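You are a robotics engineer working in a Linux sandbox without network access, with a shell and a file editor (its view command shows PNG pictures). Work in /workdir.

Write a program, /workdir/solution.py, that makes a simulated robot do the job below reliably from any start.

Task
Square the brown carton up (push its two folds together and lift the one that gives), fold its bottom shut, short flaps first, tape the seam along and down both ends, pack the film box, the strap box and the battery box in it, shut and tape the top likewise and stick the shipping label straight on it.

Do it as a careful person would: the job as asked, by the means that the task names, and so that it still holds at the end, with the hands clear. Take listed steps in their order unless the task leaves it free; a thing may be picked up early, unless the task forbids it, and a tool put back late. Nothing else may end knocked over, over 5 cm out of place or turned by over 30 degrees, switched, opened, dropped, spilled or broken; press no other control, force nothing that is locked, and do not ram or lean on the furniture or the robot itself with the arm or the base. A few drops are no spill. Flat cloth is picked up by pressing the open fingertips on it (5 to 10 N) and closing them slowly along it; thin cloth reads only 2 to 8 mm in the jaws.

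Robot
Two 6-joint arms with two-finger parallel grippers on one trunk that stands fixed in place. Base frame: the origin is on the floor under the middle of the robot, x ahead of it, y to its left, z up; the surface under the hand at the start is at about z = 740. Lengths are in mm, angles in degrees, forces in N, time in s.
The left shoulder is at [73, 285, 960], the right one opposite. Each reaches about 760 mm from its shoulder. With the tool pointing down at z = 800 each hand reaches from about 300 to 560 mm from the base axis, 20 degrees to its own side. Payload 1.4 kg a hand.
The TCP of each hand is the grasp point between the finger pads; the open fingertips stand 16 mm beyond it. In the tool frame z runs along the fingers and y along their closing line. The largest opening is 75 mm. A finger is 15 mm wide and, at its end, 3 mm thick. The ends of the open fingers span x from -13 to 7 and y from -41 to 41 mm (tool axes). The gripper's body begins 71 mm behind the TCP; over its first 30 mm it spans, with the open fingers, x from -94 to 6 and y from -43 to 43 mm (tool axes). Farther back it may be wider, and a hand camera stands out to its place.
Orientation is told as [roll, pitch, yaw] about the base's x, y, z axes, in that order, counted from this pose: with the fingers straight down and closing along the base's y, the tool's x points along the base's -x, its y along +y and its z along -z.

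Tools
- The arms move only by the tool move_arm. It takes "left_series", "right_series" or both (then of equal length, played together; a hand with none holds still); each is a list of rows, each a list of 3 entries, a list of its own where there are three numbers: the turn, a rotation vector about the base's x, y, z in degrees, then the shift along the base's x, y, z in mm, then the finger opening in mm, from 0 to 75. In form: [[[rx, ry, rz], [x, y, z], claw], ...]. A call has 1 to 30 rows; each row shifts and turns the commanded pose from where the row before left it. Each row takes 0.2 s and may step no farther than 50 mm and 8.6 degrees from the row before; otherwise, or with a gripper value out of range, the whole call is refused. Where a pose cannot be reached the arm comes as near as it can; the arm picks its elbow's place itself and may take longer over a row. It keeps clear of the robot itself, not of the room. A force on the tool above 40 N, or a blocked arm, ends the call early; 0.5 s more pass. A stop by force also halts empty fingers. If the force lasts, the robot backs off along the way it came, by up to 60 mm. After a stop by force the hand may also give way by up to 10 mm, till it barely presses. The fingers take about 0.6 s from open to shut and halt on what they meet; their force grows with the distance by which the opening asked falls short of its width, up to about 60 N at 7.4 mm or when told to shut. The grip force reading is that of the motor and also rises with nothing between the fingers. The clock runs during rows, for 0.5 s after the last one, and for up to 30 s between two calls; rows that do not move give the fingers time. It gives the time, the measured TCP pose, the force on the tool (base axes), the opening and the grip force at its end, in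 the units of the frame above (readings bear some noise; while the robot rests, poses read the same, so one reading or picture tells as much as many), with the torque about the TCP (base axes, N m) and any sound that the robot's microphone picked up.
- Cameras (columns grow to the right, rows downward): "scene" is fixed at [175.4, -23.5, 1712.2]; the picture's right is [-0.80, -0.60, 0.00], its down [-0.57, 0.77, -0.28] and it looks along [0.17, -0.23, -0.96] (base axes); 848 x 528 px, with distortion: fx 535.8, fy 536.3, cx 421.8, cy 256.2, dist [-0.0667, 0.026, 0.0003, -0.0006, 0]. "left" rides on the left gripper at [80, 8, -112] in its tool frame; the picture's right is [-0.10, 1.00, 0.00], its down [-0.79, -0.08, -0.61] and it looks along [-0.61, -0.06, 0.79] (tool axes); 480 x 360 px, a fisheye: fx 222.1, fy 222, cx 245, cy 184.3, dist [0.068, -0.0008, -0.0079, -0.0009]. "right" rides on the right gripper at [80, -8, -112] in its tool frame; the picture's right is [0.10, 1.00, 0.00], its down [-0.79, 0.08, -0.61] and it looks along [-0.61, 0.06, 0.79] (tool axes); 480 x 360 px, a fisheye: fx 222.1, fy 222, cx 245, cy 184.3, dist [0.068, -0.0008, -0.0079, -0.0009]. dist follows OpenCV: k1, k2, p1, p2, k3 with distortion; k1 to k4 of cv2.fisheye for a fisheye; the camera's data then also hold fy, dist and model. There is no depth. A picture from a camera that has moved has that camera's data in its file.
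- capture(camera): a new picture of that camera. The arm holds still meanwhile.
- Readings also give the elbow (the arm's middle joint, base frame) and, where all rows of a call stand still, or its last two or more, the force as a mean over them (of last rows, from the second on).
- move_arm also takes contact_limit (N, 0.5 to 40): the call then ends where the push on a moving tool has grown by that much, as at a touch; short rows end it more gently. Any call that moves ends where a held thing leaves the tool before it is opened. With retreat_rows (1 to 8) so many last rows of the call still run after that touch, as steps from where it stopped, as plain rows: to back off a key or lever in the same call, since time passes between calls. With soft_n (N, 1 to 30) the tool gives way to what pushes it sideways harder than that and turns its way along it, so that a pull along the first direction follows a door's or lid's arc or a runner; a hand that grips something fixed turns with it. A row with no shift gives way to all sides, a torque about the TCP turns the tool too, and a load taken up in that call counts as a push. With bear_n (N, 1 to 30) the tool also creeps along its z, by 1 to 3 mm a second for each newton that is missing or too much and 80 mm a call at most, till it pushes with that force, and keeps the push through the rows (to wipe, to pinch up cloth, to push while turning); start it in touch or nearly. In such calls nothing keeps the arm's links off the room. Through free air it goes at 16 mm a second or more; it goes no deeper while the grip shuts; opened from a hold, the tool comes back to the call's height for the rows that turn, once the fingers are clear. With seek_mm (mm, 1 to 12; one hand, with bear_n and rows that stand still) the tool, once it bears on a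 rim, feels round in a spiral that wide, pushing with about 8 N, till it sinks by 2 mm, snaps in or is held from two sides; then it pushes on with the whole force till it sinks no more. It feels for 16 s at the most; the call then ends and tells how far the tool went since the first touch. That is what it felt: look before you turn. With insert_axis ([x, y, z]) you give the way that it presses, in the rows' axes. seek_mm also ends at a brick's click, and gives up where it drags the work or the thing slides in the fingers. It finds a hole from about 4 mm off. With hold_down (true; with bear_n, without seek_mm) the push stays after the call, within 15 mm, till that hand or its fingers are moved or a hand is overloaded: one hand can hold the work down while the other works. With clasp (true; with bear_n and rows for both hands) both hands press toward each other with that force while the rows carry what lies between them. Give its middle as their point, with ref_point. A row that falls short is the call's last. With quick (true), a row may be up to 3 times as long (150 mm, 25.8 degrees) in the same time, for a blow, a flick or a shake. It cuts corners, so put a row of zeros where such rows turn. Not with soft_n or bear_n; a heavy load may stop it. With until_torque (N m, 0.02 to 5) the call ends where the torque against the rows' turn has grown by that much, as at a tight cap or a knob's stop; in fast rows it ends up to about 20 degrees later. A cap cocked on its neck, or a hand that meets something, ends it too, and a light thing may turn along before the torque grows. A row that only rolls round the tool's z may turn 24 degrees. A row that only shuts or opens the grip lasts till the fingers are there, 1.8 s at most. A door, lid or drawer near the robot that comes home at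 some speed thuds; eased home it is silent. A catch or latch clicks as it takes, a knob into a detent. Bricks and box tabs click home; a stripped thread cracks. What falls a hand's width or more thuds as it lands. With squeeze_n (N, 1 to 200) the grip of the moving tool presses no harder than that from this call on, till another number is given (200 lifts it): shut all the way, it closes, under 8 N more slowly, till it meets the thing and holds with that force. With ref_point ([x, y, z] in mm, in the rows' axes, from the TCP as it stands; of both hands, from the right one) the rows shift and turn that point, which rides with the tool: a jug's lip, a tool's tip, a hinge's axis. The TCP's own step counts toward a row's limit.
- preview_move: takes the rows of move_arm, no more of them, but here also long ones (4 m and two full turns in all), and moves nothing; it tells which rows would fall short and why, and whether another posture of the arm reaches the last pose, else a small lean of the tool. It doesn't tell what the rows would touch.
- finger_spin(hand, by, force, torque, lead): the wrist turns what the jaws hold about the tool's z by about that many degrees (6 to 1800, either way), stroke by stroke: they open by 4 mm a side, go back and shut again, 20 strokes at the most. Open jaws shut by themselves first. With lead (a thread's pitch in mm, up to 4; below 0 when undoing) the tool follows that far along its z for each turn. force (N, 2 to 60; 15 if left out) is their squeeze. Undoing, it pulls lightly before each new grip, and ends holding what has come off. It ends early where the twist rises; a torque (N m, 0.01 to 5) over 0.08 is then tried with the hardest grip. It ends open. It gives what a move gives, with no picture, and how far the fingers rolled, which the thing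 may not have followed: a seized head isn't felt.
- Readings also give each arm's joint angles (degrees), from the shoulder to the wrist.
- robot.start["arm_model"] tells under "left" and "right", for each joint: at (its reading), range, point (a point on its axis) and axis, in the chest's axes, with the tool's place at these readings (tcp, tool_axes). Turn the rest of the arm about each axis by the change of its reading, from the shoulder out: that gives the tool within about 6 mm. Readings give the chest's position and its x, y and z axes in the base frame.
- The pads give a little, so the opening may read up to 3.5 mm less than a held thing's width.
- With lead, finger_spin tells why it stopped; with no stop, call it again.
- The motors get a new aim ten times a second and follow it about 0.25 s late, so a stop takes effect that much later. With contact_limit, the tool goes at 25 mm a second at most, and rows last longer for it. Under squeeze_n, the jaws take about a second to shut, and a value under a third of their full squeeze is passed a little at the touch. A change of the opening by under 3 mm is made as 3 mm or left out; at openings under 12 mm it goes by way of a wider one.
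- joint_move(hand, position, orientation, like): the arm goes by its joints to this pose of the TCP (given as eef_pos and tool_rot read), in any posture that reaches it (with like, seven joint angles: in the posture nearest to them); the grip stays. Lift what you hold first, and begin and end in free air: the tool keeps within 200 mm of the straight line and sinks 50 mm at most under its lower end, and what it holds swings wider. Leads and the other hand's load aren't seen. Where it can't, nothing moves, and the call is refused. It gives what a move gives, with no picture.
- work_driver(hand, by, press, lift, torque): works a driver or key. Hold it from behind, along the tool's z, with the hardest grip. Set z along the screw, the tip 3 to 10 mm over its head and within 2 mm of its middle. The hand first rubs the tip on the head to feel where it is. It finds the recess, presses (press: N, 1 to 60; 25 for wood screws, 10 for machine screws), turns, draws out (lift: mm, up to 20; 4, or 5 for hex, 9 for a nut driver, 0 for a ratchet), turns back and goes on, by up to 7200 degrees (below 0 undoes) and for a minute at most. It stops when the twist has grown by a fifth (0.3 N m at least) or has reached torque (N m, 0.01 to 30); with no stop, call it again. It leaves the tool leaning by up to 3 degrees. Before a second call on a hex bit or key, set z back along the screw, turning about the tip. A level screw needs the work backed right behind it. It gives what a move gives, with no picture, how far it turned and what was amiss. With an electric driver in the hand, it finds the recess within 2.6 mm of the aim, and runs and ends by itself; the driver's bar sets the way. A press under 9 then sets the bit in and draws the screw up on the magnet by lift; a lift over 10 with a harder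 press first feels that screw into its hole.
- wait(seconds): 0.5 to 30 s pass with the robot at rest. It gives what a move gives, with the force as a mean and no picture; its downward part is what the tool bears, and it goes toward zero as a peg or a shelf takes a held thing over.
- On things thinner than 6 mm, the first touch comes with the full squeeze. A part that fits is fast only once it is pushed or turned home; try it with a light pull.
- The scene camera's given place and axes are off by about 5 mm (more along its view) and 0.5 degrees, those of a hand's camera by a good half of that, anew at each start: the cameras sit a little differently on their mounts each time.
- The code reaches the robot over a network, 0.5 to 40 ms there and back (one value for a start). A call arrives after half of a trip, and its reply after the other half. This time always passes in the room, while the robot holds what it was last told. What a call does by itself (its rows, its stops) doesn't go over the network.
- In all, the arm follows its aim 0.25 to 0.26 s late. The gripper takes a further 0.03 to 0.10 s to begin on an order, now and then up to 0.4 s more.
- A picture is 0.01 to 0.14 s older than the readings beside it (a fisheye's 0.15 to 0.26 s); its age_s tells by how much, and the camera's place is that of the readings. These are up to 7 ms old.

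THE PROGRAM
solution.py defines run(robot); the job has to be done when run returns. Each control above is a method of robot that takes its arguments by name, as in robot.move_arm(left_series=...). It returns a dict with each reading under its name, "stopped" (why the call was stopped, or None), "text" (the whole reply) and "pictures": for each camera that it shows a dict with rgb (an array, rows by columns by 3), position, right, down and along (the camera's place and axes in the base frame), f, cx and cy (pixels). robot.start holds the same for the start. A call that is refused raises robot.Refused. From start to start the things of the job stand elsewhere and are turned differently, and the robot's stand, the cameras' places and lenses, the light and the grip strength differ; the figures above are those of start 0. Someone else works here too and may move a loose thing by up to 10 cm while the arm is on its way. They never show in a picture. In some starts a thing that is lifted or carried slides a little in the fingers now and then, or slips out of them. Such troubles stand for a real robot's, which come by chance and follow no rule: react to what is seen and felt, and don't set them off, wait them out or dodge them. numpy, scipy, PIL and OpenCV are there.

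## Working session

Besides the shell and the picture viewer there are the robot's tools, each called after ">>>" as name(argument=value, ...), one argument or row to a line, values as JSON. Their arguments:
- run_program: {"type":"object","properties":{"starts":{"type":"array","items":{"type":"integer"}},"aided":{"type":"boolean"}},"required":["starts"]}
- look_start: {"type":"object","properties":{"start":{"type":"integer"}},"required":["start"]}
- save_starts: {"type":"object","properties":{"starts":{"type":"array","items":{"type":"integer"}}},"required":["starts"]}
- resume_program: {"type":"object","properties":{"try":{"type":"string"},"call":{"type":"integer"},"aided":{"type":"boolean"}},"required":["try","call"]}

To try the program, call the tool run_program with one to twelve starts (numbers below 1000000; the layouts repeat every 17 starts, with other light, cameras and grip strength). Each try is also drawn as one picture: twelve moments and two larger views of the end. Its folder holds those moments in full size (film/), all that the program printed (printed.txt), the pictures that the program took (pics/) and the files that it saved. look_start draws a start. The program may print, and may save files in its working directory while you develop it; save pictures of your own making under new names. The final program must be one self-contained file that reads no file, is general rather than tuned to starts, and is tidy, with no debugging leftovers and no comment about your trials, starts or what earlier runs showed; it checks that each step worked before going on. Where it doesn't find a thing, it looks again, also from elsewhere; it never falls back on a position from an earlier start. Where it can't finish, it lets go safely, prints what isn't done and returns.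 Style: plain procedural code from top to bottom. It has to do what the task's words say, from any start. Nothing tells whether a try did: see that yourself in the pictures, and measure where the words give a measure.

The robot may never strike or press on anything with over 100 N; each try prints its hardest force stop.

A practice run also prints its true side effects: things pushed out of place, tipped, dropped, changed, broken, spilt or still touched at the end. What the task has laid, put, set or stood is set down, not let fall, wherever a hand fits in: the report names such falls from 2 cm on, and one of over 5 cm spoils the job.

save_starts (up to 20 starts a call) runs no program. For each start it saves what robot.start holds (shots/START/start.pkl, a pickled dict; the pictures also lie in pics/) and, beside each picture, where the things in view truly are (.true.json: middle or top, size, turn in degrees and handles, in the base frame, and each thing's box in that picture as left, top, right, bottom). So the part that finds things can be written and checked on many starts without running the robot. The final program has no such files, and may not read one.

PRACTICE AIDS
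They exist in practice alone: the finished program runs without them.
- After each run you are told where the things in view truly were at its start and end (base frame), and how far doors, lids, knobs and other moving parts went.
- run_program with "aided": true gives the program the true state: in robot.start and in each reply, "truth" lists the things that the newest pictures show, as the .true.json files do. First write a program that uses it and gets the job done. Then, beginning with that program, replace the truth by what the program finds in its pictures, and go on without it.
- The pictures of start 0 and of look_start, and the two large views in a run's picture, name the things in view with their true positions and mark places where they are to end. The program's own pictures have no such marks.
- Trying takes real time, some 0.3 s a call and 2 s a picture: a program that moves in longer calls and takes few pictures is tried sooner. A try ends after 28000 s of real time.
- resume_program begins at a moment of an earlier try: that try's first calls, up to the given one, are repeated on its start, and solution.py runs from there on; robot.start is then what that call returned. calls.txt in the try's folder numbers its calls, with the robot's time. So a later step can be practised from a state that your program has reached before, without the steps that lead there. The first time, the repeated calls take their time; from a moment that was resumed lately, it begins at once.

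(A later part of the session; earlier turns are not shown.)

```bash
cd /workdir; grep -n -E "print|open\(|import|truth|#" solution.py | cut -c1-140; sed -n 1440,1640p solution.py
```

```text
13:from contextlib import suppress
14:from itertools import chain, product
16:import cv2
17:import numpy as np
18:from scipy.spatial.transform import Rotation
56:HALF_WIDTH, HALF_LENGTH = 79, 114  # of the squared carton
57:BOTTOM_UP, UPRIGHT = TABLE + 177, TABLE + 106  # heights of its upper creases; bottom up it stands on its open flaps
58:LID, FEEDER, HANDLE = UPRIGHT + 2, TABLE + 75, TABLE + 29  # heights of its shut top, the label, and the gun's handle
61:# ------------------------------------------------------------------ geometry
119:# ------------------------------------------------------------------ the arms
125:STIFFNESS = vec(80, 80, 80, 10, 10, 10)  # N m per radian
126:FRICTION = vec(0.36, 1.2, 1.05, 1.05, 1.05, 1.05)  # degrees by which each joint trails
127:FLEX = 0.35  # mm per N that the joints' readings do not show
369:# ------------------------------------------------------------------ cameras
422:# The ranges of redness, blueness and lightness.
444:# ------------------------------------------------------------------ finding things
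599:# ------------------------------------------------------------------ calibration
600:# How large the errors may be: a camera's place and turn, then its arm's place, tilt and joints' zeros;
601:# for the landmarks, the flat carton's place and the table's four edges.
688:# ------------------------------------------------------------------ looking round
883:# ------------------------------------------------------------------ keeping clear, and reaching far
884:# The low and the high corner of each thing's outline, and its height.
959:# ------------------------------------------------------------------ squaring the carton up
1108:# ------------------------------------------------------------------ folding the flaps
1208:# ------------------------------------------------------------------ taping
1576:# ------------------------------------------------------------------ moving it and turning it over
1693:# ------------------------------------------------------------------ packing
1854:# ------------------------------------------------------------------ the label, and tidying up
1947:# ------------------------------------------------------------------ the job
1997:                print('Trying to %s: %s.' % (what, trouble))
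2000:            print('Not done: %s.' % '; '.join(step[0] for step in STEPS[number:]))
2003:    print('The carton is packed, taped and labelled.')
    return at_roller(vec(max(S.carton[0], S.edges[0] + 150), *S.carton[1:]), -190, 72, 100)


def on_ridge(place, up, down=0, claw=75):
    """The open left fingers astride the long flaps."""
    way = tip(frame_of(place, S.hinge + 2)(0, 75, up), rpy(0, -46, place[2] - 78), -down * UP, claw)
    return eased('left', way, place[2] - 78)


def brace(place, push=0, out=0, up=0):
    """The shut left fingers against the left wall, where they take up the roller's push."""
    p = frame_of(place, S.hinge - 18)(0, HALF_LENGTH + out, up)
    return tip(p, rpy(0, -60, place[2] - 90), Rz(place[2]) @ vec(0, -push, 0), 0)


def roller_place():
    """Where the roller is, in the carton's axes and from the middle of the seam."""
    p, R = pose('right')
    return (p + R @ gun_point(138, -48) - frame_of(S.carton, S.hinge + 2)(0, 0, 0)) @ Rz(S.carton[2])


def unwound():
    """How often the tape has been heard coming off its roll."""
    return ' '.join(S.heard).count('rip')


def snapped():
    return 'snap' in ' '.join(S.heard)


def roll(*stages, braced=False):
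    """Takes the roller through these stages. If braced, the left hand pushes back as hard as the roller pushes."""
    ways = dict(right=[at_roller(S.carton, *stage) for stage in stages])
    if braced:
        ways['left'] = [brace(S.carton, stage[3]) for stage in stages]
    move(speed=8, rest=1, **ways)


def roll_along_seam():
    """Rolls the tape on past the middle of the seam, and pulls it off against the blade."""
    check(roller_place()[2] > 0, 'the roller has missed the top')
    before = unwound()
    roll((35, 12.5, 90, 1, 6))
    check(unwound() > before + 1, 'the tape does not stick on the seam')
    check(not snapped(), 'the tape has torn')
    stages = (35, 14, 118, 0, 3), (20, 60, 120), (-40, 72, 115)
    move(speed=12, right=[at_roller(S.carton, *stage) for stage in stages])
    if not snapped():
        move(speed=12, right=at_roller(S.carton, -150, 110, 105))
    move(right=beside_carton())
    check(snapped(), 'the tape has not been cut off')


def tack_seam():
    """While the left hand holds the long flaps down, joins them with a first strip."""
    place, S.heard = S.carton, []
    approach(left=on_ridge(place, 75))
    weight = 62 / softness('left', on_ridge(place, 6), UP)
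    move(speed=8, rest=2, left=[on_ridge(place, *stage) for stage in ((50,), (25, 5, 70), (6, weight, 62))])
    carry_gun(beside_carton())
    move(speed=15, right=at_roller(place, -90, 30, 90))
    roll((-90, 12, 90, 0, 3), (-90, 12, 90, 0, 6.5))
    roll_along_seam()
    move(speed=12, left=[on_ridge(place, 8, 2, 62), on_ridge(place, 75)])


def lay_strip():
    """While the left hand backs the carton, tapes up its right end and on along the seam."""
    place, S.heard = S.carton, []
    approach(left=brace(place, 0, 30, 70))
    carry_gun(beside_carton())
    move(speed=15, left=brace(place, 0, 20), right=at_roller(place, -150, -40, 108))
    roll(*[(-126, -43, 108, push) for push in (0, 2, 3.5, 5, 6)], braced=True)
    roll((-126, -30, 106, 6, -1))
    z = -30 - roller_place()[2]
    roll((-126, z - 8, 104, 6, -1))
    check(unwound(), 'the tape does not stick on the wall')
    y = roller_place()[1]
    roll((y, z - 6, 102, 1, -1), (y + 1, z + 18, 97, 1, -1), (y + 7, z + 20, 95, 1, -1), braced=True)
    y += 7 + np.clip(y + 24 - roller_place()[1], -8, 20)
    roll((y, z + 20, 92, 1, -1), (y, 12, 90, 1, 3), (y, 12, 90, 1, 6.5))
    roll_along_seam()
    move(speed=15, left=[brace(place, 0, 20), brace(place, 0, 30, 70)])


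def tape_end():
    """Tapes the carton's right end and that half of its seam, and puts the gun back."""
    if S.gun_astray:
        shift_gun(handy(S.gun_home))
    see_standing()
    take_gun()
    try:
        carry_gun(at_handle(S.things['tape gun'], 60), over_gun(S.things['tape gun']), speed=15)
        if S.flaps['near'] < 90:
            tack_seam()
        lay_strip()
    except Trouble:
        if np.linalg.norm(roller_place()) < 200:
            away = [at_roller(S.carton, roller_place()[1] - 15, 60, 105), beside_carton()]
            move(speed=12, left=shifted('left', 0), right=away)
        raise
    finally:
        put_gun_down()
    S.flaps.update(far=90, near=90)
    S.gun_astray = False


def pushers(place, half, lever, out=0, up=0):
    """A shut hand on the carton's far side and one on its near side, set to turn it clockwise."""
    Z, middle = Rz(place[2]), vec(*place[:2], S.hinge - 33 + up)
    arm = Z @ vec(half + out, -lever, 0)
    ways = [eased('left', tip(middle - arm, rpy(0, -52, place[2] / 9 - 66 - k) @ Rz(k - 45 - place[2] / 2), claw=0))
            for k in range(0, 25, 2)]
    return dict(left=next((way for way in ways if off_trunk(way) > 15), ways[-1]),
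                right=eased('right', at(middle + arm, Z @ DOWN, (7, 0, 16), claw=0)))


def turn_quarter(done, half, lever):
    """Turns the carton on by a quarter, from a yaw of about -done."""
    goal = S.work - (0, 0, done + 90)
    see_standing()
    if S.carton[2] - goal[2] > 35:
        start = S.carton + (0, 0, done)
        end = vec(*np.clip(goal, start - 25, start + 25)[:2], -90)
        approach(**pushers(start, half, lever, 25, 70))
        S.carton = (start + end) / 2 - (0, 0, done)
        way = [pushers(place, half, lever) for place in np.linspace(start, end, 7)]
        move(speed=12, rest=1, **together(pushers(start, half, lever, 25), *way))
        move(speed=15, **together(pushers(end, half, lever, 25), pushers(end, half, lever, 25, 80)))
        S.carton = end - (0, 0, done)
        see_standing()
    check(S.carton[2] - goal[2] < 35, 'it has not turned')
    stand_at(goal)
    S.carton = S.carton + (0, 0, 2 * done)


# ------------------------------------------------------------------ moving it and turning it over
def clasp(h, middle, yaw, pitch, dip, half, push=0):
    """The shut fingers against the wall on their side, half a carton's breadth from its middle."""
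    outside = Rz(yaw) @ vec(0, SIDE[h], 0)
    R = Rz(yaw) @ Ry(pitch) @ frame(vec(0, -SIDE[h] * cos(dip), -sin(dip)), x=(-1, 0, 0))
    return tip(middle + (half + 2) * outside, R, -push * outside, 0)


def carry_clasped(path, half, push):
    """Both hands clasp the carton and go through a row of middles, yaws and tilts."""
    def freedom(h, pitch, dip):
        return min(leeway(h, clasp(h, middle, yaw, pitch + tilt, dip, half + 10)) for middle, yaw, tilt in path)

    def both(middle, yaw, tilt, out=0, push=0):
        return {h: clasp(h, middle, yaw, pitch + tilt, dip, half + out, push) for h, (pitch, dip) in holding.items()}

    postures = [(pitch, dip) for pitch in range(-90, 30, 5) for dip in (35, 45, 55)]
    holding = {h: max(postures, key=lambda posture: freedom(h, *posture)) for h in HANDS}
    push = min(push, *[66 / softness(h, way, vec(0, 1, 0)) for h, way in both(*path[0]).items()])
    (middle, yaw, tilt), (end, last_yaw, last_tilt) = path[0], path[-1]
    approach(**both(middle + 60 * UP, yaw, last_tilt / 6, 45))
    move(speed=15, **both(*path[0], 25))
    move(speed=8, rest=2, **together(both(*path[0]), both(*path[0], 0, push)))
    move(speed=10, turn=4, rest=4, **together(*[both(*stage, 0, push) for stage in path[1:-1]]))
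    move(speed=8, rest=1, **both(*path[-1], 0, push))
    move(speed=8, rest=1, **together(both(*path[-1], 0, 2), both(*path[-1], 25)))
    move(speed=20, **both(end + 50 * UP, last_yaw, last_tilt * 2 / 3, 60))


def astray(goal):
    return (abs(S.carton - goal) > (24, 24, 10)).any()


def slide_to(goal, z):
    """Slides the carton to a goal at which it stands lengthwise or crosswise, holding it at height z."""
    path = [(vec(x, y, z), yaw - goal[2], 0) for x, y, yaw in np.linspace(S.carton, goal, 4)]
    carry_clasped(path, HALF_WIDTH if goal[2] % 180 else HALF_LENGTH, 8.5)
    S.carton = goal


def stand_at(goal):
    if astray(goal):
        slide_to(goal, S.hinge - 45)
        see_standing()
        check(not astray(goal), 'it has not come along')


def back_to_work_place():
    see_standing()
    stand_at(S.work)


def tilt_over(goal, height, nearer, depth):
    """Lifts the carton by a point at that height and nearer than its middle, so that it swings onto its far side,
    which is depth beyond the middle, and sets it down at the goal."""
    start, end = vec(*frame_of(S.carton)(-nearer, 0, 0)[:2], TABLE + height), vec(*goal[:2], TABLE + nearer + depth)
    top = TABLE + np.hypot(height, nearer + depth) + 15
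    carry_clasped([(start, S.carton[2], 0), (vec(*start[:2], top), S.carton[2], 34),
                   (vec(*end[:2], top), 0, 60), (end + (5, 0, -2), 0, 70)], HALF_LENGTH, 11)
    S.carton = goal


def feel_stance():
    """Tells how the half-shut carton stands by how far a fingertip comes down in its middle."""
    see_carton({'lying': lying_carton(90, 55)})
```

>>> run_program(
  starts=[512,513,514,515,516,517,518,519,520,521,522,523],
)

```text
start 512: the program ran to its end; ended at 1644 s after 753 calls; force stops 0; side effects: none; picture: runs/135_start512/film.png
truly, at the start (base frame, mm): brown carton middle [450.0, -255.0, 742.0], turned -90.0 degrees; film box middle [575.0, -94.0, 759.0], turned 159.0 degrees; brown carton inside top [405.0, -255.0, 818.0], turned -90.0 degrees; strap box middle [371.0, -16.0, 760.0], turned -1.0 degrees; battery box middle [455.0, 103.0, 755.0], turned -18.0 degrees; shipping label middle [555.0, 50.0, 815.0], turned -90.0 degrees; brown carton front bottom flap middle [361.0, -255.0, 742.0], turned to 0.0 degrees (shut 90.0, open 0.0); brown carton left bottom flap middle [365.0, -220.0, 748.0], turned to 0.0 degrees (shut 90.0, open 0.0); brown carton back bottom flap middle [361.0, -405.0, 751.0], turned to 0.0 degrees (shut 90.0, open 0.0); brown carton left wall middle [450.0, -220.0, 748.0], turned to 2.0 degrees (shut 90.0, open 0.0); brown carton back wall middle [450.0, -405.0, 751.0], turned to 178.0 degrees (shut 90.0, open 0.0); brown carton front top flap middle [539.0, -255.0, 742.0], turned to 0.0 degrees (shut 90.0, open 0.0); brown carton left top flap middle [535.0, -220.0, 748.0], turned to 0.0 degrees (shut 90.0, open 0.0); brown carton back top flap middle [539.0, -405.0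, 751.0], turned to 0.0 degrees (shut 90.0, open 0.0); red tape gun middle [464.0, -666.0, 769.0], turned 10.0 degrees
truly, at the end (base frame, mm): brown carton middle [473.0, -186.0, 792.0], turned -89.0 degrees; shipping label middle [433.0, -187.0, 845.0], turned -178.0 degrees
truly, parts that move: brown carton front bottom flap turns from 90 (shut) to 0 (open) degrees: 0 at the start, 0 to 90.3 on the way, 89.9 at the end; brown carton left bottom flap turns from 90 (shut) to 0 (open) degrees: 0 at the start, 0 to 156.4 on the way, 89.7 at the end; brown carton back bottom flap turns from 90 (shut) to 0 (open) degrees: 0 at the start, -12.1 to 90.1 on the way, 90 at the end; brown carton left wall turns from 90 (shut) to 0 (open) degrees: 2 at the start, 2 to 135 on the way, 88.9 at the end; brown carton back wall turns from 90 (shut) to 0 (open) degrees: 178 at the start, 45 to 178 on the way, 91.1 at the end; brown carton front top flap turns from 90 (shut) to 0 (open) degrees: 0 at the start, 0 to 90.3 on the way, 90.2 at the end; brown carton left top flap turns from 90 (shut) to 0 (open) degrees: 0 at the start, 0 to 134.3 on the way, 89.9 at the end; brown carton back top flap turns from 90 (shut) to 0 (open) degrees: 0 at the start, -4.8 to 90.1 on the way, 89.8 at the end
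Trying to turn the carton over: an arm was stopped on its way.
Trying to turn the carton over: an arm was stopped on its way.
Trying to turn the carton over: an arm was stopped on its way.
The carton is packed, taped and labelled.

start 513: the program ran to its end; ended at 1481 s after 670 calls; force stops 0; side effects: none; picture: runs/135_start513/film.png
truly, at the start (base frame, mm): brown carton middle [458.0, -169.0, 742.0], turned -97.0 degrees; film box middle [540.0, 37.0, 759.0], turned -99.0 degrees; brown carton inside top [413.0, -163.0, 818.0], turned -97.0 degrees; strap box middle [375.0, 62.0, 760.0], turned 147.0 degrees; battery box middle [533.0, 206.0, 755.0], turned 91.0 degrees; shipping label middle [653.0, 169.0, 815.0], turned -125.0 degrees; brown carton front bottom flap middle [369.0, -157.0, 742.0], turned to 0.0 degrees (shut 90.0, open 0.0); brown carton left bottom flap middle [378.0, -123.0, 748.0], turned to 0.0 degrees (shut 90.0, open 0.0); brown carton back bottom flap middle [350.0, -306.0, 751.0], turned to 0.0 degrees (shut 90.0, open 0.0); brown carton left wall middle [462.0, -134.0, 748.0], turned to 2.0 degrees (shut 90.0, open 0.0); brown carton back wall middle [439.0, -317.0, 751.0], turned to 178.0 degrees (shut 90.0, open 0.0); brown carton left top flap middle [546.0, -144.0, 748.0], turned to 0.0 degrees (shut 90.0, open 0.0); brown carton front top flap middle [546.0, -180.0, 742.0], turned to 0.0 degrees (shut 90.0, open 0.0); brown carton back top flap middle [527.0, -328.0, 751.0], turned to 0.0 degrees (shut 90.0, open 0.0); carton leaflet middle [760.0, -244.0, 873.0], turned -94.0 degrees
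truly, at the end (base frame, mm): brown carton middle [500.0, -177.0, 792.0], turned -86.0 degrees; shipping label middle [454.0, -182.0, 845.0], turned -176.0 degrees
truly, parts that move: brown carton front bottom flap turns from 90 (shut) to 0 (open) degrees: 0 at the start, 0 to 90.3 on the way, 90 at the end; brown carton left bottom flap turns from 90 (shut) to 0 (open) degrees: 0 at the start, 0 to 153.7 on the way, 89.7 at the end; brown carton back bottom flap turns from 90 (shut) to 0 (open) degrees: 0 at the start, -16.8 to 90 on the way, 90 at the end; brown carton left wall turns from 90 (shut) to 0 (open) degrees: 2 at the start, 2 to 135 on the way, 88.8 at the end; brown carton back wall turns from 90 (shut) to 0 (open) degrees: 178 at the start, 45 to 178 on the way, 91.2 at the end; brown carton left top flap turns from 90 (shut) to 0 (open) degrees: 0 at the start, 0 to 132.5 on the way, 89.9 at the end; brown carton front top flap turns from 90 (shut) to 0 (open) degrees: 0 at the start, -0.8 to 90.3 on the way, 90.2 at the end; brown carton back top flap turns from 90 (shut) to 0 (open) degrees: 0 at the start, -3.9 to 90.1 on the way, 89.8 at the end
The carton is packed, taped and labelled.

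start 514: the program ran to its end; ended at 1401 s after 549 calls; force stops 0; side effects: none; picture: runs/135_start514/film.png
truly, at the start (base frame, mm): brown carton middle [429.0, -92.0, 742.0], turned -87.0 degrees; film box middle [505.0, 111.0, 759.0], turned 12.0 degrees; brown carton inside top [385.0, -95.0, 818.0], turned -87.0 degrees; strap box middle [359.0, 144.0, 760.0], turned 35.0 degrees; battery box middle [299.0, 252.0, 755.0], turned -76.0 degrees; shipping label middle [504.0, 303.0, 815.0], turned -73.0 degrees; label feeder middle [528.0, 310.0, 777.0], turned -73.0 degrees; brown carton left bottom flap middle [343.0, -62.0, 748.0], turned to 0.0 degrees (shut 90.0, open 0.0); brown carton front bottom flap middle [340.0, -97.0, 742.0], turned to 0.0 degrees (shut 90.0, open 0.0); brown carton left wall middle [427.0, -57.0, 748.0], turned to 2.0 degrees (shut 90.0, open 0.0); brown carton back bottom flap middle [349.0, -247.0, 751.0], turned to 0.0 degrees (shut 90.0, open 0.0); brown carton right bottom flap middle [354.0, -281.0, 744.0], turned to -0.0 degrees (shut 90.0, open 0.0); brown carton back wall middle [437.0, -242.0, 751.0], turned to 178.0 degrees (shut 90.0, open 0.0); brown carton left top flap middle [512.0, -53.0, 748.0], turned to 0.0 degrees (shut 90.0, open 0.0); brown carton front top flap middle [518.0, -87.0, 742.0], turned to 0.0 degrees (shut 90.0, open 0.0); brown carton right wall middle [439.0, -277.0, 744.0], turned to 2.0 degrees (shut 90.0, open 0.0)
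truly, at the end (base frame, mm): brown carton middle [347.0, -159.0, 866.0], turned -90.0 degrees; film box middle [505.0, 111.0, 759.0], turned 12.0 degrees; brown carton inside top [424.0, -159.0, 911.0], turned -90.0 degrees; strap box middle [359.0, 144.0, 760.0], turned 35.0 degrees; battery box middle [299.0, 252.0, 755.0], turned -76.0 degrees; shipping label middle [504.0, 303.0, 815.0], turned -73.0 degrees
truly, parts that move: brown carton left bottom flap turns from 90 (shut) to 0 (open) degrees: 0 at the start, 0 to 152.4 on the way, 88.4 at the end; brown carton front bottom flap turns from 90 (shut) to 0 (open) degrees: 0 at the start, -1.5 to 79.6 on the way, 45.5 at the end; brown carton left wall turns from 90 (shut) to 0 (open) degrees: 2 at the start, 2 to 135 on the way, 87.9 at the end; brown carton back bottom flap turns from 90 (shut) to 0 (open) degrees: 0 at the start, -19.5 to 81.6 on the way, 46.5 at the end; brown carton right bottom flap turns from 90 (shut) to 0 (open) degrees: -0 at the start, -0 to 157.8 on the way, 91.8 at the end; brown carton back wall turns from 90 (shut) to 0 (open) degrees: 178 at the start, 45 to 178 on the way, 92.1 at the end; brown carton left top flap turns from 90 (shut) to 0 (open) degrees: 0 at the start, 0 to 0.1 on the way, 0.1 at the end; brown carton front top flap turns from 90 (shut) to 0 (open) degrees: 0 at the start, 0 to 4.5 on the way, 1.4 at the end
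Trying to tape one end of the bottom: the tape gun does not lie as it should.
Trying to tape one end of the bottom: the tape gun does not lie as it should.
Trying to tape one end of the bottom: the tape gun does not lie as it should.
Trying to tape one end of the bottom: the tape gun does not lie as it should.
Trying to tape one end of the bottom: the tape gun does not lie as it should.
Trying to tape one end of the bottom: the tape gun does not lie as it should.
Not done: tape one end of the bottom; turn the carton crosswise; turn its other end to the tape gun; tape the other end of the bottom; turn the carton over; pack the first long box; pack the second long box; pack the battery box; slide the carton to where it can be shut; fold the short top flaps; fold the far top flap; fold the near top flap; tape one end of the top; turn the carton crosswise; turn its other end to the tape gun; tape the other end of the top; put the tape gun straight; take the label; lay it on the carton; press it down straight.

start 515: the program ran to its end; ended at 1575 s after 710 calls; force stops 0; side effects: none; picture: runs/135_start515/film.png
truly, at the start (base frame, mm): brown carton middle [360.0, -220.0, 742.0], turned -78.0 degrees; film box middle [563.0, -100.0, 759.0], turned -13.0 degrees; brown carton inside top [316.0, -230.0, 818.0], turned -78.0 degrees; strap box middle [355.0, -21.0, 760.0], turned -143.0 degrees; battery box middle [267.0, 148.0, 755.0], turned -52.0 degrees; shipping label middle [496.0, 157.0, 815.0], turned -104.0 degrees; brown carton left bottom flap middle [270.0, -204.0, 748.0], turned to 0.0 degrees (shut 90.0, open 0.0); brown carton front bottom flap middle [273.0, -239.0, 742.0], turned to 0.0 degrees (shut 90.0, open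 0.0); brown carton left wall middle [353.0, -186.0, 748.0], turned to 2.0 degrees (shut 90.0, open 0.0); brown carton back bottom flap middle [305.0, -385.0, 751.0], turned to 0.0 degrees (shut 90.0, open 0.0); brown carton back wall middle [392.0, -367.0, 751.0], turned to 178.0 degrees (shut 90.0, open 0.0); brown carton left top flap middle [436.0, -168.0, 748.0], turned to 0.0 degrees (shut 90.0, open 0.0); brown carton front top flap middle [447.0, -202.0, 742.0], turned to 0.0 degrees (shut 90.0, open 0.0); brown carton back top flap middle [478.0, -348.0, 751.0], turned to 0.0 degrees (shut 90.0, open 0.0); label feeder middle [521.0, 151.0, 777.0], turned -104.0 degrees; red tape gun middle [414.0, -616.0, 769.0], turned 10.0 degrees
truly, at the end (base frame, mm): brown carton middle [488.0, -178.0, 792.0], turned -88.0 degrees; shipping label middle [449.0, -182.0, 845.0], turned -176.0 degrees
truly, parts that move: brown carton left bottom flap turns from 90 (shut) to 0 (open) degrees: 0 at the start, 0 to 157 on the way, 89.7 at the end; brown carton front bottom flap turns from 90 (shut) to 0 (open) degrees: 0 at the start, 0 to 90.4 on the way, 90 at the end; brown carton left wall turns from 90 (shut) to 0 (open) degrees: 2 at the start, 2 to 135 on the way, 88.9 at the end; brown carton back bottom flap turns from 90 (shut) to 0 (open) degrees: 0 at the start, -18.1 to 90 on the way, 90 at the end; brown carton back wall turns from 90 (shut) to 0 (open) degrees: 178 at the start, 45 to 178 on the way, 91.1 at the end; brown carton left top flap turns from 90 (shut) to 0 (open) degrees: 0 at the start, 0 to 132.5 on the way, 89.9 at the end; brown carton front top flap turns from 90 (shut) to 0 (open) degrees: 0 at the start, -0.4 to 90.3 on the way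, 90.2 at the end; brown carton back top flap turns from 90 (shut) to 0 (open) degrees: 0 at the start, -4 to 90.1 on the way, 89.8 at the end
Trying to pack the second long box: an arm was stopped on its way.
Trying to tape one end of the top: the tape gun has slid in the fingers.
The carton is packed, taped and labelled.

start 516: the program ran to its end; ended at 1673 s after 754 calls; force stops 0; side effects: none; picture: runs/135_start516/film.png
truly, at the start (base frame, mm): film box middle [585.0, -34.0, 759.0], turned -140.0 degrees; brown carton inside top [355.0, -205.0, 818.0], turned -90.0 degrees; strap box middle [379.0, -10.0, 760.0], turned -82.0 degrees; battery box middle [251.0, 42.0, 755.0], turned 142.0 degrees; shipping label middle [505.0, 100.0, 815.0], turned -90.0 degrees; brown carton left bottom flap middle [315.0, -170.0, 748.0], turned to 0.0 degrees (shut 90.0, open 0.0); brown carton front bottom flap middle [311.0, -205.0, 742.0], turned to 0.0 degrees (shut 90.0, open 0.0); brown carton left wall middle [400.0, -170.0, 748.0], turned to 2.0 degrees (shut 90.0, open 0.0); brown carton back bottom flap middle [311.0, -355.0, 751.0], turned to 0.0 degrees (shut 90.0, open 0.0); label feeder middle [531.0, 100.0, 777.0], turned -90.0 degrees; brown carton back wall middle [400.0, -355.0, 751.0], turned to 178.0 degrees (shut 90.0, open 0.0); brown carton left top flap middle [485.0, -170.0, 748.0], turned to 0.0 degrees (shut 90.0, open 0.0); brown carton front top flap middle [489.0, -205.0, 742.0], turned to 0.0 degrees (shut 90.0, open 0.0); brown carton back top flap middle [489.0, -355.0, 751.0], turned to 0.0 degrees (shut 90.0, open 0.0)
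truly, at the end (base frame, mm): brown carton middle [503.0, -202.0, 792.0], turned -89.0 degrees; shipping label middle [459.0, -205.0, 845.0], turned -178.0 degrees
truly, parts that move: brown carton left bottom flap turns from 90 (shut) to 0 (open) degrees: 0 at the start, 0 to 157 on the way, 89.7 at the end; brown carton front bottom flap turns from 90 (shut) to 0 (open) degrees: 0 at the start, 0 to 90.3 on the way, 90.1 at the end; brown carton left wall turns from 90 (shut) to 0 (open) degrees: 2 at the start, 2 to 135 on the way, 88.9 at the end; brown carton back bottom flap turns from 90 (shut) to 0 (open) degrees: 0 at the start, -10.8 to 89.9 on the way, 89.9 at the end; brown carton back wall turns from 90 (shut) to 0 (open) degrees: 178 at the start, 45 to 178 on the way, 91.1 at the end; brown carton left top flap turns from 90 (shut) to 0 (open) degrees: 0 at the start, 0 to 134.3 on the way, 89.9 at the end; brown carton front top flap turns from 90 (shut) to 0 (open) degrees: 0 at the start, -0.4 to 90.3 on the way, 90.2 at the end; brown carton back top flap turns from 90 (shut) to 0 (open) degrees: 0 at the start, -3.5 to 90.1 on the way, 89.8 at the end
Trying to pack the second long box: the film box has moved.
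Trying to tape the other end of the top: the tape gun has slid in the fingers.
The carton is packed, taped and labelled.

start 517: the program ran to its end; ended at 1531 s after 701 calls; force stops 0; side effects: none; picture: runs/135_start517/film.png
truly, at the start (base frame, mm): brown carton middle [391.0, -138.0, 742.0], turned -86.0 degrees; film box middle [529.0, 60.0, 759.0], turned 175.0 degrees; brown carton inside top [346.0, -141.0, 818.0], turned -86.0 degrees; strap box middle [367.0, 78.0, 760.0], turned 55.0 degrees; battery box middle [363.0, 308.0, 755.0], turned 100.0 degrees; shipping label middle [500.0, 229.0, 815.0], turned -72.0 degrees; brown carton left bottom flap middle [304.0, -109.0, 748.0], turned to 0.0 degrees (shut 90.0, open 0.0); brown carton front bottom flap middle [302.0, -144.0, 742.0], turned to 0.0 degrees (shut 90.0, open 0.0); brown carton left wall middle [388.0, -103.0, 748.0], turned to 2.0 degrees (shut 90.0, open 0.0); brown carton left top flap middle [473.0, -97.0, 748.0], turned to 0.0 degrees (shut 90.0, open 0.0); brown carton front top flap middle [480.0, -132.0, 742.0], turned to 0.0 degrees (shut 90.0, open 0.0); brown carton back bottom flap middle [313.0, -294.0, 751.0], turned to 0.0 degrees (shut 90.0, open 0.0); brown carton back wall middle [401.0, -287.0, 751.0], turned to 178.0 degrees (shut 90.0, open 0.0); label feeder middle [525.0, 237.0, 777.0], turned -72.0 degrees; brown carton back top flap middle [490.0, -281.0, 751.0], turned to 0.0 degrees (shut 90.0, open 0.0); carton leaflet middle [739.0, -113.0, 873.0], turned -79.0 degrees
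truly, at the end (base frame, mm): brown carton middle [483.0, -181.0, 792.0], turned -87.0 degrees; shipping label middle [444.0, -186.0, 845.0], turned -175.0 degrees
truly, parts that move: brown carton left bottom flap turns from 90 (shut) to 0 (open) degrees: 0 at the start, 0 to 153 on the way, 89.7 at the end; brown carton front bottom flap turns from 90 (shut) to 0 (open) degrees: 0 at the start, 0 to 90.3 on the way, 90 at the end; brown carton left wall turns from 90 (shut) to 0 (open) degrees: 2 at the start, 2 to 135 on the way, 88.9 at the end; brown carton left top flap turns from 90 (shut) to 0 (open) degrees: 0 at the start, 0 to 132.4 on the way, 89.9 at the end; brown carton front top flap turns from 90 (shut) to 0 (open) degrees: 0 at the start, -0.3 to 90.3 on the way, 90.2 at the end; brown carton back bottom flap turns from 90 (shut) to 0 (open) degrees: 0 at the start, -9.1 to 90.1 on the way, 90 at the end; brown carton back wall turns from 90 (shut) to 0 (open) degrees: 178 at the start, 45 to 178 on the way, 91.1 at the end; brown carton back top flap turns from 90 (shut) to 0 (open) degrees: 0 at the start, -4.5 to 90 on the way, 89.7 at the end
Trying to tape the other end of the bottom: the tape gun has slid in the fingers.
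Trying to pack the first long box: an arm was stopped on its way.
The carton is packed, taped and labelled.

start 518: the program ran to its end; ended at 1496 s after 674 calls; force stops 0; side effects: none; picture: runs/135_start518/film.png
truly, at the start (base frame, mm): film box middle [542.0, 49.0, 759.0], turned -7.0 degrees; brown carton inside top [430.0, -156.0, 818.0], turned -91.0 degrees; strap box middle [399.0, 57.0, 760.0], turned -156.0 degrees; battery box middle [361.0, 163.0, 755.0], turned -52.0 degrees; shipping label middle [530.0, 217.0, 815.0], turned -103.0 degrees; brown carton left bottom flap middle [390.0, -120.0, 748.0], turned to 0.0 degrees (shut 90.0, open 0.0); brown carton front bottom flap middle [386.0, -156.0, 742.0], turned to 0.0 degrees (shut 90.0, open 0.0); label feeder middle [555.0, 211.0, 777.0], turned -103.0 degrees; brown carton left wall middle [475.0, -122.0, 748.0], turned to 2.0 degrees (shut 90.0, open 0.0); brown carton back bottom flap middle [383.0, -305.0, 751.0], turned to 0.0 degrees (shut 90.0, open 0.0); brown carton back wall middle [472.0, -307.0, 751.0], turned to 178.0 degrees (shut 90.0, open 0.0); brown carton left top flap middle [560.0, -124.0, 748.0], turned to 0.0 degrees (shut 90.0, open 0.0); brown carton front top flap middle [563.0, -159.0, 742.0], turned to 0.0 degrees (shut 90.0, open 0.0)
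truly, at the end (base frame, mm): brown carton middle [505.0, -185.0, 792.0], turned -88.0 degrees; shipping label middle [463.0, -200.0, 845.0], turned -178.0 degrees
truly, parts that move: brown carton left bottom flap turns from 90 (shut) to 0 (open) degrees: 0 at the start, 0 to 155.1 on the way, 89.7 at the end; brown carton front bottom flap turns from 90 (shut) to 0 (open) degrees: 0 at the start, 0 to 90.3 on the way, 90.1 at the end; brown carton left wall turns from 90 (shut) to 0 (open) degrees: 2 at the start, 2 to 135 on the way, 89 at the end; brown carton back bottom flap turns from 90 (shut) to 0 (open) degrees: 0 at the start, -16.2 to 90.1 on the way, 90 at the end; brown carton back wall turns from 90 (shut) to 0 (open) degrees: 178 at the start, 45 to 178 on the way, 91 at the end; brown carton left top flap turns from 90 (shut) to 0 (open) degrees: 0 at the start, -0.5 to 132.4 on the way, 89.9 at the end; brown carton front top flap turns from 90 (shut) to 0 (open) degrees: 0 at the start, -0.3 to 90.3 on the way, 90.2 at the end; brown carton back top flap turns from 90 (shut) to 0 (open) degrees: 0 at the start, -3.2 to 90 on the way, 89.8 at the end
The carton is packed, taped and labelled.

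start 519: the program ran to its end; ended at 1548 s after 687 calls; force stops 0; side effects: none; picture: runs/135_start519/film.png
truly, at the start (base frame, mm): brown carton middle [290.0, -83.0, 742.0], turned -90.0 degrees; film box middle [482.0, 106.0, 759.0], turned 173.0 degrees; brown carton inside top [245.0, -83.0, 818.0], turned -90.0 degrees; strap box middle [348.0, 175.0, 760.0], turned 11.0 degrees; battery box middle [359.0, 276.0, 755.0], turned -166.0 degrees; shipping label middle [459.0, 227.0, 815.0], turned -96.0 degrees; brown carton left wall middle [290.0, -48.0, 748.0], turned to 2.0 degrees (shut 90.0, open 0.0); brown carton left top flap middle [375.0, -48.0, 748.0], turned to 0.0 degrees (shut 90.0, open 0.0); brown carton front top flap middle [379.0, -83.0, 742.0], turned to 0.0 degrees (shut 90.0, open 0.0); brown carton left bottom flap middle [205.0, -48.0, 748.0], turned to 0.0 degrees (shut 90.0, open 0.0); brown carton front bottom flap middle [201.0, -83.0, 742.0], turned to 0.0 degrees (shut 90.0, open 0.0); brown carton back wall middle [290.0, -233.0, 751.0], turned to 178.0 degrees (shut 90.0, open 0.0); brown carton back top flap middle [379.0, -233.0, 751.0], turned to 0.0 degrees (shut 90.0, open 0.0); brown carton back bottom flap middle [202.0, -233.0, 751.0], turned to 0.0 degrees (shut 90.0, open 0.0); label feeder middle [485.0, 224.0, 777.0], turned -96.0 degrees; carton leaflet middle [708.0, -100.0, 873.0], turned -86.0 degrees
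truly, at the end (base frame, mm): brown carton middle [459.0, -175.0, 792.0], turned -86.0 degrees; shipping label middle [415.0, -181.0, 845.0], turned -174.0 degrees
truly, parts that move: brown carton left wall turns from 90 (shut) to 0 (open) degrees: 2 at the start, 2 to 135 on the way, 89 at the end; brown carton left top flap turns from 90 (shut) to 0 (open) degrees: 0 at the start, -0.1 to 132.4 on the way, 89.8 at the end; brown carton front top flap turns from 90 (shut) to 0 (open) degrees: 0 at the start, -0.5 to 90.3 on the way, 90.1 at the end; brown carton left bottom flap turns from 90 (shut) to 0 (open) degrees: 0 at the start, 0 to 155.8 on the way, 89.7 at the end; brown carton front bottom flap turns from 90 (shut) to 0 (open) degrees: 0 at the start, -1.5 to 90.3 on the way, 90 at the end; brown carton back wall turns from 90 (shut) to 0 (open) degrees: 178 at the start, 45 to 178 on the way, 91 at the end; brown carton back top flap turns from 90 (shut) to 0 (open) degrees: 0 at the start, -3.5 to 89.8 on the way, 89.5 at the end; brown carton back bottom flap turns from 90 (shut) to 0 (open) degrees: 0 at the start, -11.1 to 90.2 on the way, 90 at the end
The carton is packed, taped and labelled.

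start 520: the program ran to its end; ended at 1548 s after 694 calls; force stops 0; side effects: none; picture: runs/135_start520/film.png
truly, at the start (base frame, mm): brown carton middle [546.0, -250.0, 742.0], turned -102.0 degrees; film box middle [609.0, -36.0, 759.0], turned 20.0 degrees; brown carton inside top [502.0, -240.0, 818.0], turned -102.0 degrees; strap box middle [468.0, -23.0, 760.0], turned 150.0 degrees; battery box middle [440.0, 110.0, 755.0], turned 75.0 degrees; shipping label middle [615.0, 176.0, 815.0], turned -117.0 degrees; brown carton front bottom flap middle [459.0, -231.0, 742.0], turned to 0.0 degrees (shut 90.0, open 0.0); brown carton back bottom flap middle [428.0, -378.0, 751.0], turned to 0.0 degrees (shut 90.0, open 0.0); brown carton left bottom flap middle [470.0, -198.0, 748.0], turned to 0.0 degrees (shut 90.0, open 0.0); brown carton right bottom flap middle [424.0, -413.0, 744.0], turned to -0.0 degrees (shut 90.0, open 0.0); brown carton left wall middle [553.0, -215.0, 748.0], turned to 2.0 degrees (shut 90.0, open 0.0); brown carton back wall middle [515.0, -396.0, 751.0], turned to 178.0 degrees (shut 90.0, open 0.0); brown carton left top flap middle [636.0, -233.0, 748.0], turned to 0.0 degrees (shut 90.0, open 0.0); brown carton front top flap middle [633.0, -268.0, 742.0], turned to 0.0 degrees (shut 90.0, open 0.0); brown carton back top flap middle [601.0, -415.0, 751.0], turned to 0.0 degrees (shut 90.0, open 0.0)
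truly, at the end (base frame, mm): brown carton middle [512.0, -182.0, 792.0], turned -89.0 degrees; shipping label middle [468.0, -189.0, 845.0], turned -177.0 degrees
truly, parts that move: brown carton front bottom flap turns from 90 (shut) to 0 (open) degrees: 0 at the start, 0 to 90.3 on the way, 90 at the end; brown carton back bottom flap turns from 90 (shut) to 0 (open) degrees: 0 at the start, -12.1 to 90.3 on the way, 90 at the end; brown carton left bottom flap turns from 90 (shut) to 0 (open) degrees: 0 at the start, 0 to 154.6 on the way, 89.7 at the end; brown carton right bottom flap turns from 90 (shut) to 0 (open) degrees: -0 at the start, -0 to 156.7 on the way, 89.7 at the end; brown carton left wall turns from 90 (shut) to 0 (open) degrees: 2 at the start, 2 to 135 on the way, 88.9 at the end; brown carton back wall turns from 90 (shut) to 0 (open) degrees: 178 at the start, 45 to 178 on the way, 91.1 at the end; brown carton left top flap turns from 90 (shut) to 0 (open) degrees: 0 at the start, -0.2 to 134.4 on the way, 89.9 at the end; brown carton front top flap turns from 90 (shut) to 0 (open) degrees: 0 at the start, -0.9 to 90.3 on the way, 90.2 at the end
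The carton is packed, taped and labelled.

start 521: the program ran to its end; ended at 1644 s after 734 calls; force stops 0; side effects: none; picture: runs/135_start521/film.png
truly, at the start (base frame, mm): brown carton middle [438.0, -129.0, 742.0], turned -58.0 degrees; film box middle [347.0, 106.0, 759.0], turned 178.0 degrees; brown carton inside top [400.0, -152.0, 818.0], turned -58.0 degrees; strap box middle [571.0, 90.0, 760.0], turned -21.0 degrees; battery box middle [434.0, 312.0, 755.0], turned 160.0 degrees; shipping label middle [570.0, 236.0, 815.0], turned -67.0 degrees; brown carton left bottom flap middle [348.0, -144.0, 748.0], turned to 0.0 degrees (shut 90.0, open 0.0); brown carton front bottom flap middle [363.0, -176.0, 742.0], turned to 0.0 degrees (shut 90.0, open 0.0); brown carton left wall middle [420.0, -99.0, 748.0], turned to 2.0 degrees (shut 90.0, open 0.0); brown carton left top flap middle [492.0, -54.0, 748.0], turned to 0.0 degrees (shut 90.0, open 0.0); brown carton back bottom flap middle [442.0, -303.0, 751.0], turned to 0.0 degrees (shut 90.0, open 0.0); brown carton front top flap middle [514.0, -82.0, 742.0], turned to 0.0 degrees (shut 90.0, open 0.0); brown carton back wall middle [518.0, -256.0, 751.0], turned to 178.0 degrees (shut 90.0, open 0.0); brown carton right bottom flap middle [464.0, -331.0, 744.0], turned to -0.0 degrees (shut 90.0, open 0.0); brown carton right wall middle [536.0, -286.0, 744.0], turned to 2.0 degrees (shut 90.0, open 0.0); brown carton back top flap middle [593.0, -209.0, 751.0], turned to 0.0 degrees (shut 90.0, open 0.0)
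truly, at the end (base frame, mm): brown carton middle [500.0, -190.0, 792.0], turned -89.0 degrees; shipping label middle [453.0, -205.0, 845.0], turned -179.0 degrees
truly, parts that move: brown carton left bottom flap turns from 90 (shut) to 0 (open) degrees: 0 at the start, 0 to 156.9 on the way, 89.7 at the end; brown carton front bottom flap turns from 90 (shut) to 0 (open) degrees: 0 at the start, -2.3 to 90.4 on the way, 90 at the end; brown carton left wall turns from 90 (shut) to 0 (open) degrees: 2 at the start, 2 to 135 on the way, 88.9 at the end; brown carton left top flap turns from 90 (shut) to 0 (open) degrees: 0 at the start, 0 to 132.4 on the way, 89.9 at the end; brown carton back bottom flap turns from 90 (shut) to 0 (open) degrees: 0 at the start, -10.5 to 90 on the way, 90 at the end; brown carton front top flap turns from 90 (shut) to 0 (open) degrees: 0 at the start, -0.6 to 90.3 on the way, 90.2 at the end; brown carton back wall turns from 90 (shut) to 0 (open) degrees: 178 at the start, 45 to 178 on the way, 91.1 at the end; brown carton right bottom flap turns from 90 (shut) to 0 (open) degrees: -0 at the start, -0 to 157.2 on the way, 89.7 at the end
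The carton is packed, taped and labelled.

start 522: the program ran to its end; ended at 1456 s after 665 calls; force stops 0; side effects: none; picture: runs/135_start522/film.png
truly, at the start (base frame, mm): brown carton middle [387.0, -297.0, 742.0], turned -107.0 degrees; film box middle [430.0, -77.0, 759.0], turned -96.0 degrees; brown carton inside top [345.0, -283.0, 818.0], turned -107.0 degrees; strap box middle [286.0, -63.0, 760.0], turned 106.0 degrees; battery box middle [329.0, 142.0, 755.0], turned -158.0 degrees; shipping label middle [528.0, 49.0, 815.0], turned -89.0 degrees; brown carton left bottom flap middle [317.0, -238.0, 748.0], turned to 0.0 degrees (shut 90.0, open 0.0); brown carton front bottom flap middle [302.0, -270.0, 742.0], turned to 0.0 degrees (shut 90.0, open 0.0); brown carton left wall middle [398.0, -263.0, 748.0], turned to 2.0 degrees (shut 90.0, open 0.0); brown carton back bottom flap middle [258.0, -413.0, 751.0], turned to 0.0 degrees (shut 90.0, open 0.0); brown carton back wall middle [343.0, -440.0, 751.0], turned to 178.0 degrees (shut 90.0, open 0.0); brown carton left top flap middle [479.0, -288.0, 748.0], turned to 0.0 degrees (shut 90.0, open 0.0); brown carton front top flap middle [472.0, -323.0, 742.0], turned to 0.0 degrees (shut 90.0, open 0.0); brown carton back top flap middle [427.0, -466.0, 751.0], turned to 0.0 degrees (shut 90.0, open 0.0); label feeder middle [554.0, 50.0, 777.0], turned -89.0 degrees; carton leaflet middle [713.0, -293.0, 873.0], turned -85.0 degrees
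truly, at the end (base frame, mm): brown carton middle [511.0, -175.0, 792.0], turned -91.0 degrees; shipping label middle [466.0, -177.0, 845.0], turned 177.0 degrees
truly, parts that move: brown carton left bottom flap turns from 90 (shut) to 0 (open) degrees: 0 at the start, 0 to 158 on the way, 89.7 at the end; brown carton front bottom flap turns from 90 (shut) to 0 (open) degrees: 0 at the start, 0 to 90.4 on the way, 90 at the end; brown carton left wall turns from 90 (shut) to 0 (open) degrees: 2 at the start, 2 to 135 on the way, 88.9 at the end; brown carton back bottom flap turns from 90 (shut) to 0 (open) degrees: 0 at the start, -16.9 to 90.2 on the way, 90 at the end; brown carton back wall turns from 90 (shut) to 0 (open) degrees: 178 at the start, 45 to 178 on the way, 91.1 at the end; brown carton left top flap turns from 90 (shut) to 0 (open) degrees: 0 at the start, -0.4 to 134.3 on the way, 89.9 at the end; brown carton front top flap turns from 90 (shut) to 0 (open) degrees: 0 at the start, 0 to 90.3 on the way, 90.2 at the end; brown carton back top flap turns from 90 (shut) to 0 (open) degrees: 0 at the start, -3.7 to 90.3 on the way, 89.9 at the end
The carton is packed, taped and labelled.

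start 523: the program ran to its end; ended at 1668 s after 756 calls; force stops 0; side effects: none; picture: runs/135_start523/film.png
truly, at the start (base frame, mm): brown carton middle [575.0, -266.0, 742.0], turned -114.0 degrees; film box middle [681.0, -52.0, 759.0], turned -22.0 degrees; brown carton inside top [534.0, -248.0, 818.0], turned -114.0 degrees; strap box middle [413.0, -71.0, 760.0], turned -21.0 degrees; battery box middle [387.0, 47.0, 755.0], turned 114.0 degrees; shipping label middle [513.0, 119.0, 815.0], turned -69.0 degrees; brown carton back bottom flap middle [434.0, -368.0, 751.0], turned to 0.0 degrees (shut 90.0, open 0.0); brown carton front bottom flap middle [494.0, -231.0, 742.0], turned to 0.0 degrees (shut 90.0, open 0.0); brown carton left bottom flap middle [511.0, -200.0, 748.0], turned to 0.0 degrees (shut 90.0, open 0.0); brown carton right bottom flap middle [423.0, -402.0, 744.0], turned to -0.0 degrees (shut 90.0, open 0.0); brown carton back wall middle [515.0, -403.0, 751.0], turned to 178.0 degrees (shut 90.0, open 0.0); brown carton left wall middle [589.0, -234.0, 748.0], turned to 2.0 degrees (shut 90.0, open 0.0); label feeder middle [537.0, 128.0, 777.0], turned -69.0 degrees; brown carton back top flap middle [596.0, -439.0, 751.0], turned to 0.0 degrees (shut 90.0, open 0.0); brown carton front top flap middle [656.0, -302.0, 742.0], turned to 0.0 degrees (shut 90.0, open 0.0); brown carton left top flap middle [667.0, -268.0, 748.0], turned to 0.0 degrees (shut 90.0, open 0.0)
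truly, at the end (base frame, mm): brown carton middle [497.0, -184.0, 792.0], turned -87.0 degrees; shipping label middle [453.0, -190.0, 845.0], turned -177.0 degrees
truly, parts that move: brown carton back bottom flap turns from 90 (shut) to 0 (open) degrees: 0 at the start, -11.6 to 90.1 on the way, 90 at the end; brown carton front bottom flap turns from 90 (shut) to 0 (open) degrees: 0 at the start, 0 to 90.3 on the way, 90 at the end; brown carton left bottom flap turns from 90 (shut) to 0 (open) degrees: 0 at the start, 0 to 153.4 on the way, 89.7 at the end; brown carton right bottom flap turns from 90 (shut) to 0 (open) degrees: -0 at the start, -0 to 159.9 on the way, 91.2 at the end; brown carton back wall turns from 90 (shut) to 0 (open) degrees: 178 at the start, 45 to 178 on the way, 91.1 at the end; brown carton left wall turns from 90 (shut) to 0 (open) degrees: 2 at the start, 2 to 135 on the way, 88.9 at the end; brown carton back top flap turns from 90 (shut) to 0 (open) degrees: 0 at the start, -4.3 to 90.3 on the way, 90 at the end; brown carton front top flap turns from 90 (shut) to 0 (open) degrees: 0 at the start, -0.8 to 90.3 on the way, 90.2 at the end
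Trying to tape one end of the bottom: the carton has moved.
Trying to tape one end of the top: the carton has moved.
The carton is packed, taped and labelled.
```

View /workdir/runs/135_start514/film.png

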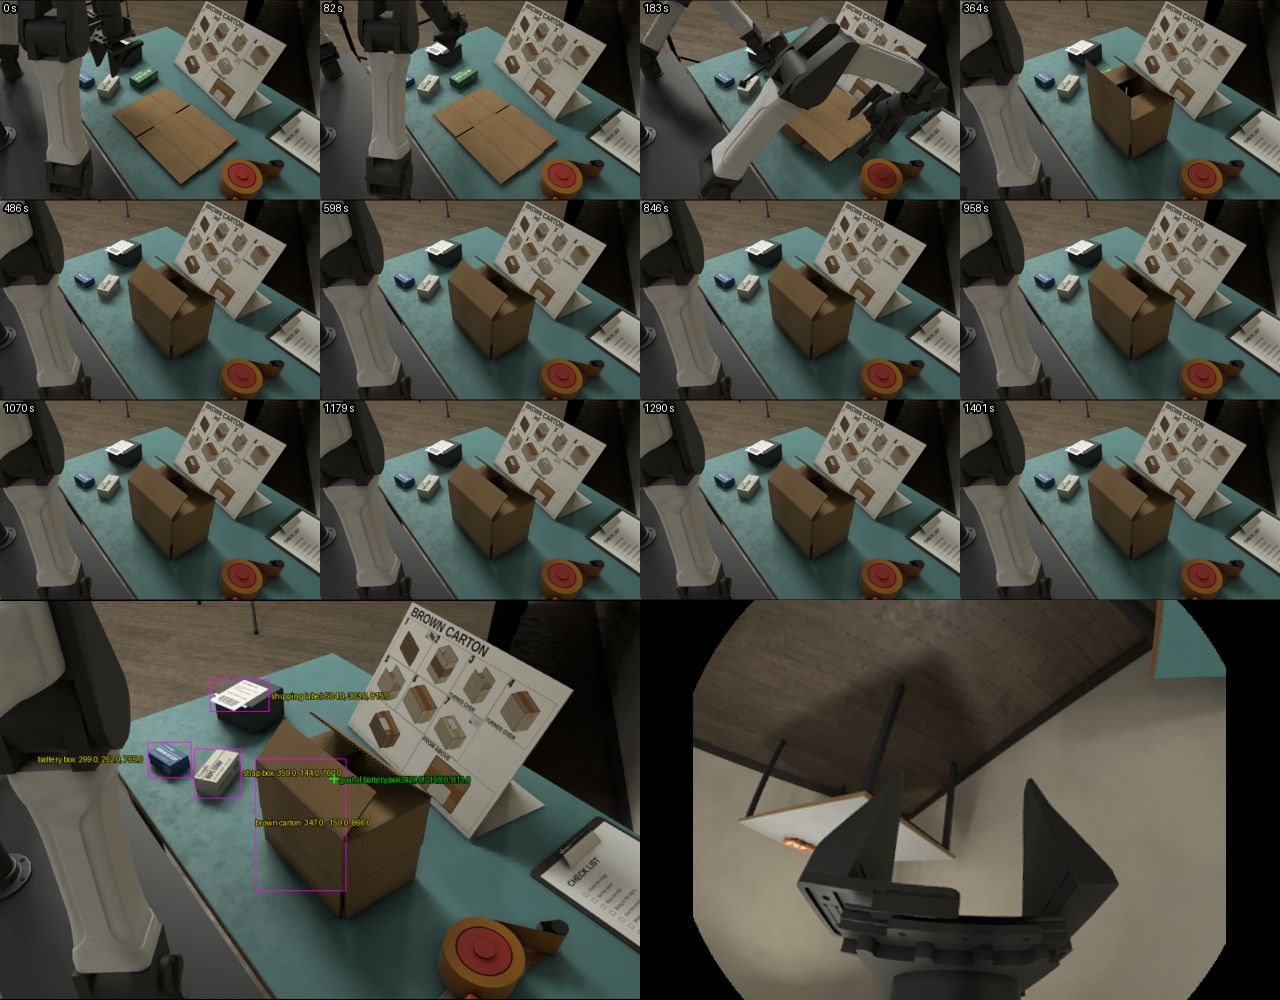

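```bash
cd /workdir/w; ls ../runs/135_start514/pics | grep png | sort -n | tr '\n' ' ' | cut -c1-1500; sed -n 1330,1352p ../solution.py
```

```text
000_left.png 000_right.png 000_scene.png 004_scene.png 005_scene.png 006_scene.png 012_left.png 017_left.png 022_left.png 028_left.png 033_left.png 042_right.png 049_right.png 054_right.png 059_right.png 064_right.png 068_scene.png 070_scene.png 074_left.png 077_scene.png 081_scene.png 088_scene.png 092_scene.png 126_scene.png 129_right.png 131_scene.png 132_scene.png 135_left.png 140_scene.png 156_scene.png 157_scene.png 160_scene.png 170_scene.png 174_scene.png 189_scene.png 193_scene.png 208_scene.png 219_scene.png 230_scene.png 241_scene.png 252_scene.png 263_scene.png 276_scene.png 286_scene.png 296_scene.png 306_scene.png 316_scene.png 326_scene.png 338_scene.png 348_scene.png 358_scene.png 368_scene.png 378_scene.png 388_scene.png 400_scene.png 410_scene.png 420_scene.png 430_scene.png 440_scene.png 450_scene.png 462_scene.png 472_scene.png 482_scene.png 492_scene.png 502_scene.png 512_scene.png 524_scene.png 534_scene.png 544_scene.png 554_scene.png 564_scene.png 574_scene.png 
    def merit(how):
        ways = taking(how[0]), taking(how[0], 110), *laying(*how)
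        return min(*[leeway('right', way, 'tape gun') for way in ways], 12) - how[1] / 20

    face_down = S.lies['tape gun'] == 'face down'
    turn, more = max(((turn, more) for turn in (0, 180) for more in range(0, 50, 10)), key=merit)
    if merit((turn, more)) < -10:
        return draw_gun_nearer()
    travel(right=taking(turn, 110, 75))
    check(still_there('right', 'tape gun'), 'the tape gun has moved')
    move(speed=15, rest=1, right=taking(turn))
    move(rest=7, options=dict(squeeze_n=18), right=taking(turn, claw=0))
    check(holds('right', 18, 30), 'the tape gun is not in the fingers')
    S.load['right'] = (5, vec(0, 0, 100))
    yaws = S.things['tape gun'][2] + turn, goal[2] + more + turn + 180 * face_down
    hanging = [at((285, -510, 1002), rpy(0, 0, yaw)) for yaw in yaws]
    move(speed=12, turn=4, swing=True, rest=2, right=[taking(turn, 110), hanging[0]])
    move(rest=5, options=dict(squeeze_n=200), right=hanging[0])
    move(speed=15, turn=5, swing=True, right=[hanging[1], laying(turn, more)[0]])
    S.load['right'] = None
    move(speed=10, turn=4, rest=1, right=laying(turn, more)[1:-1])
    grip(3, right=60)
    move(speed=20, right=laying(turn, more)[-1])
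```

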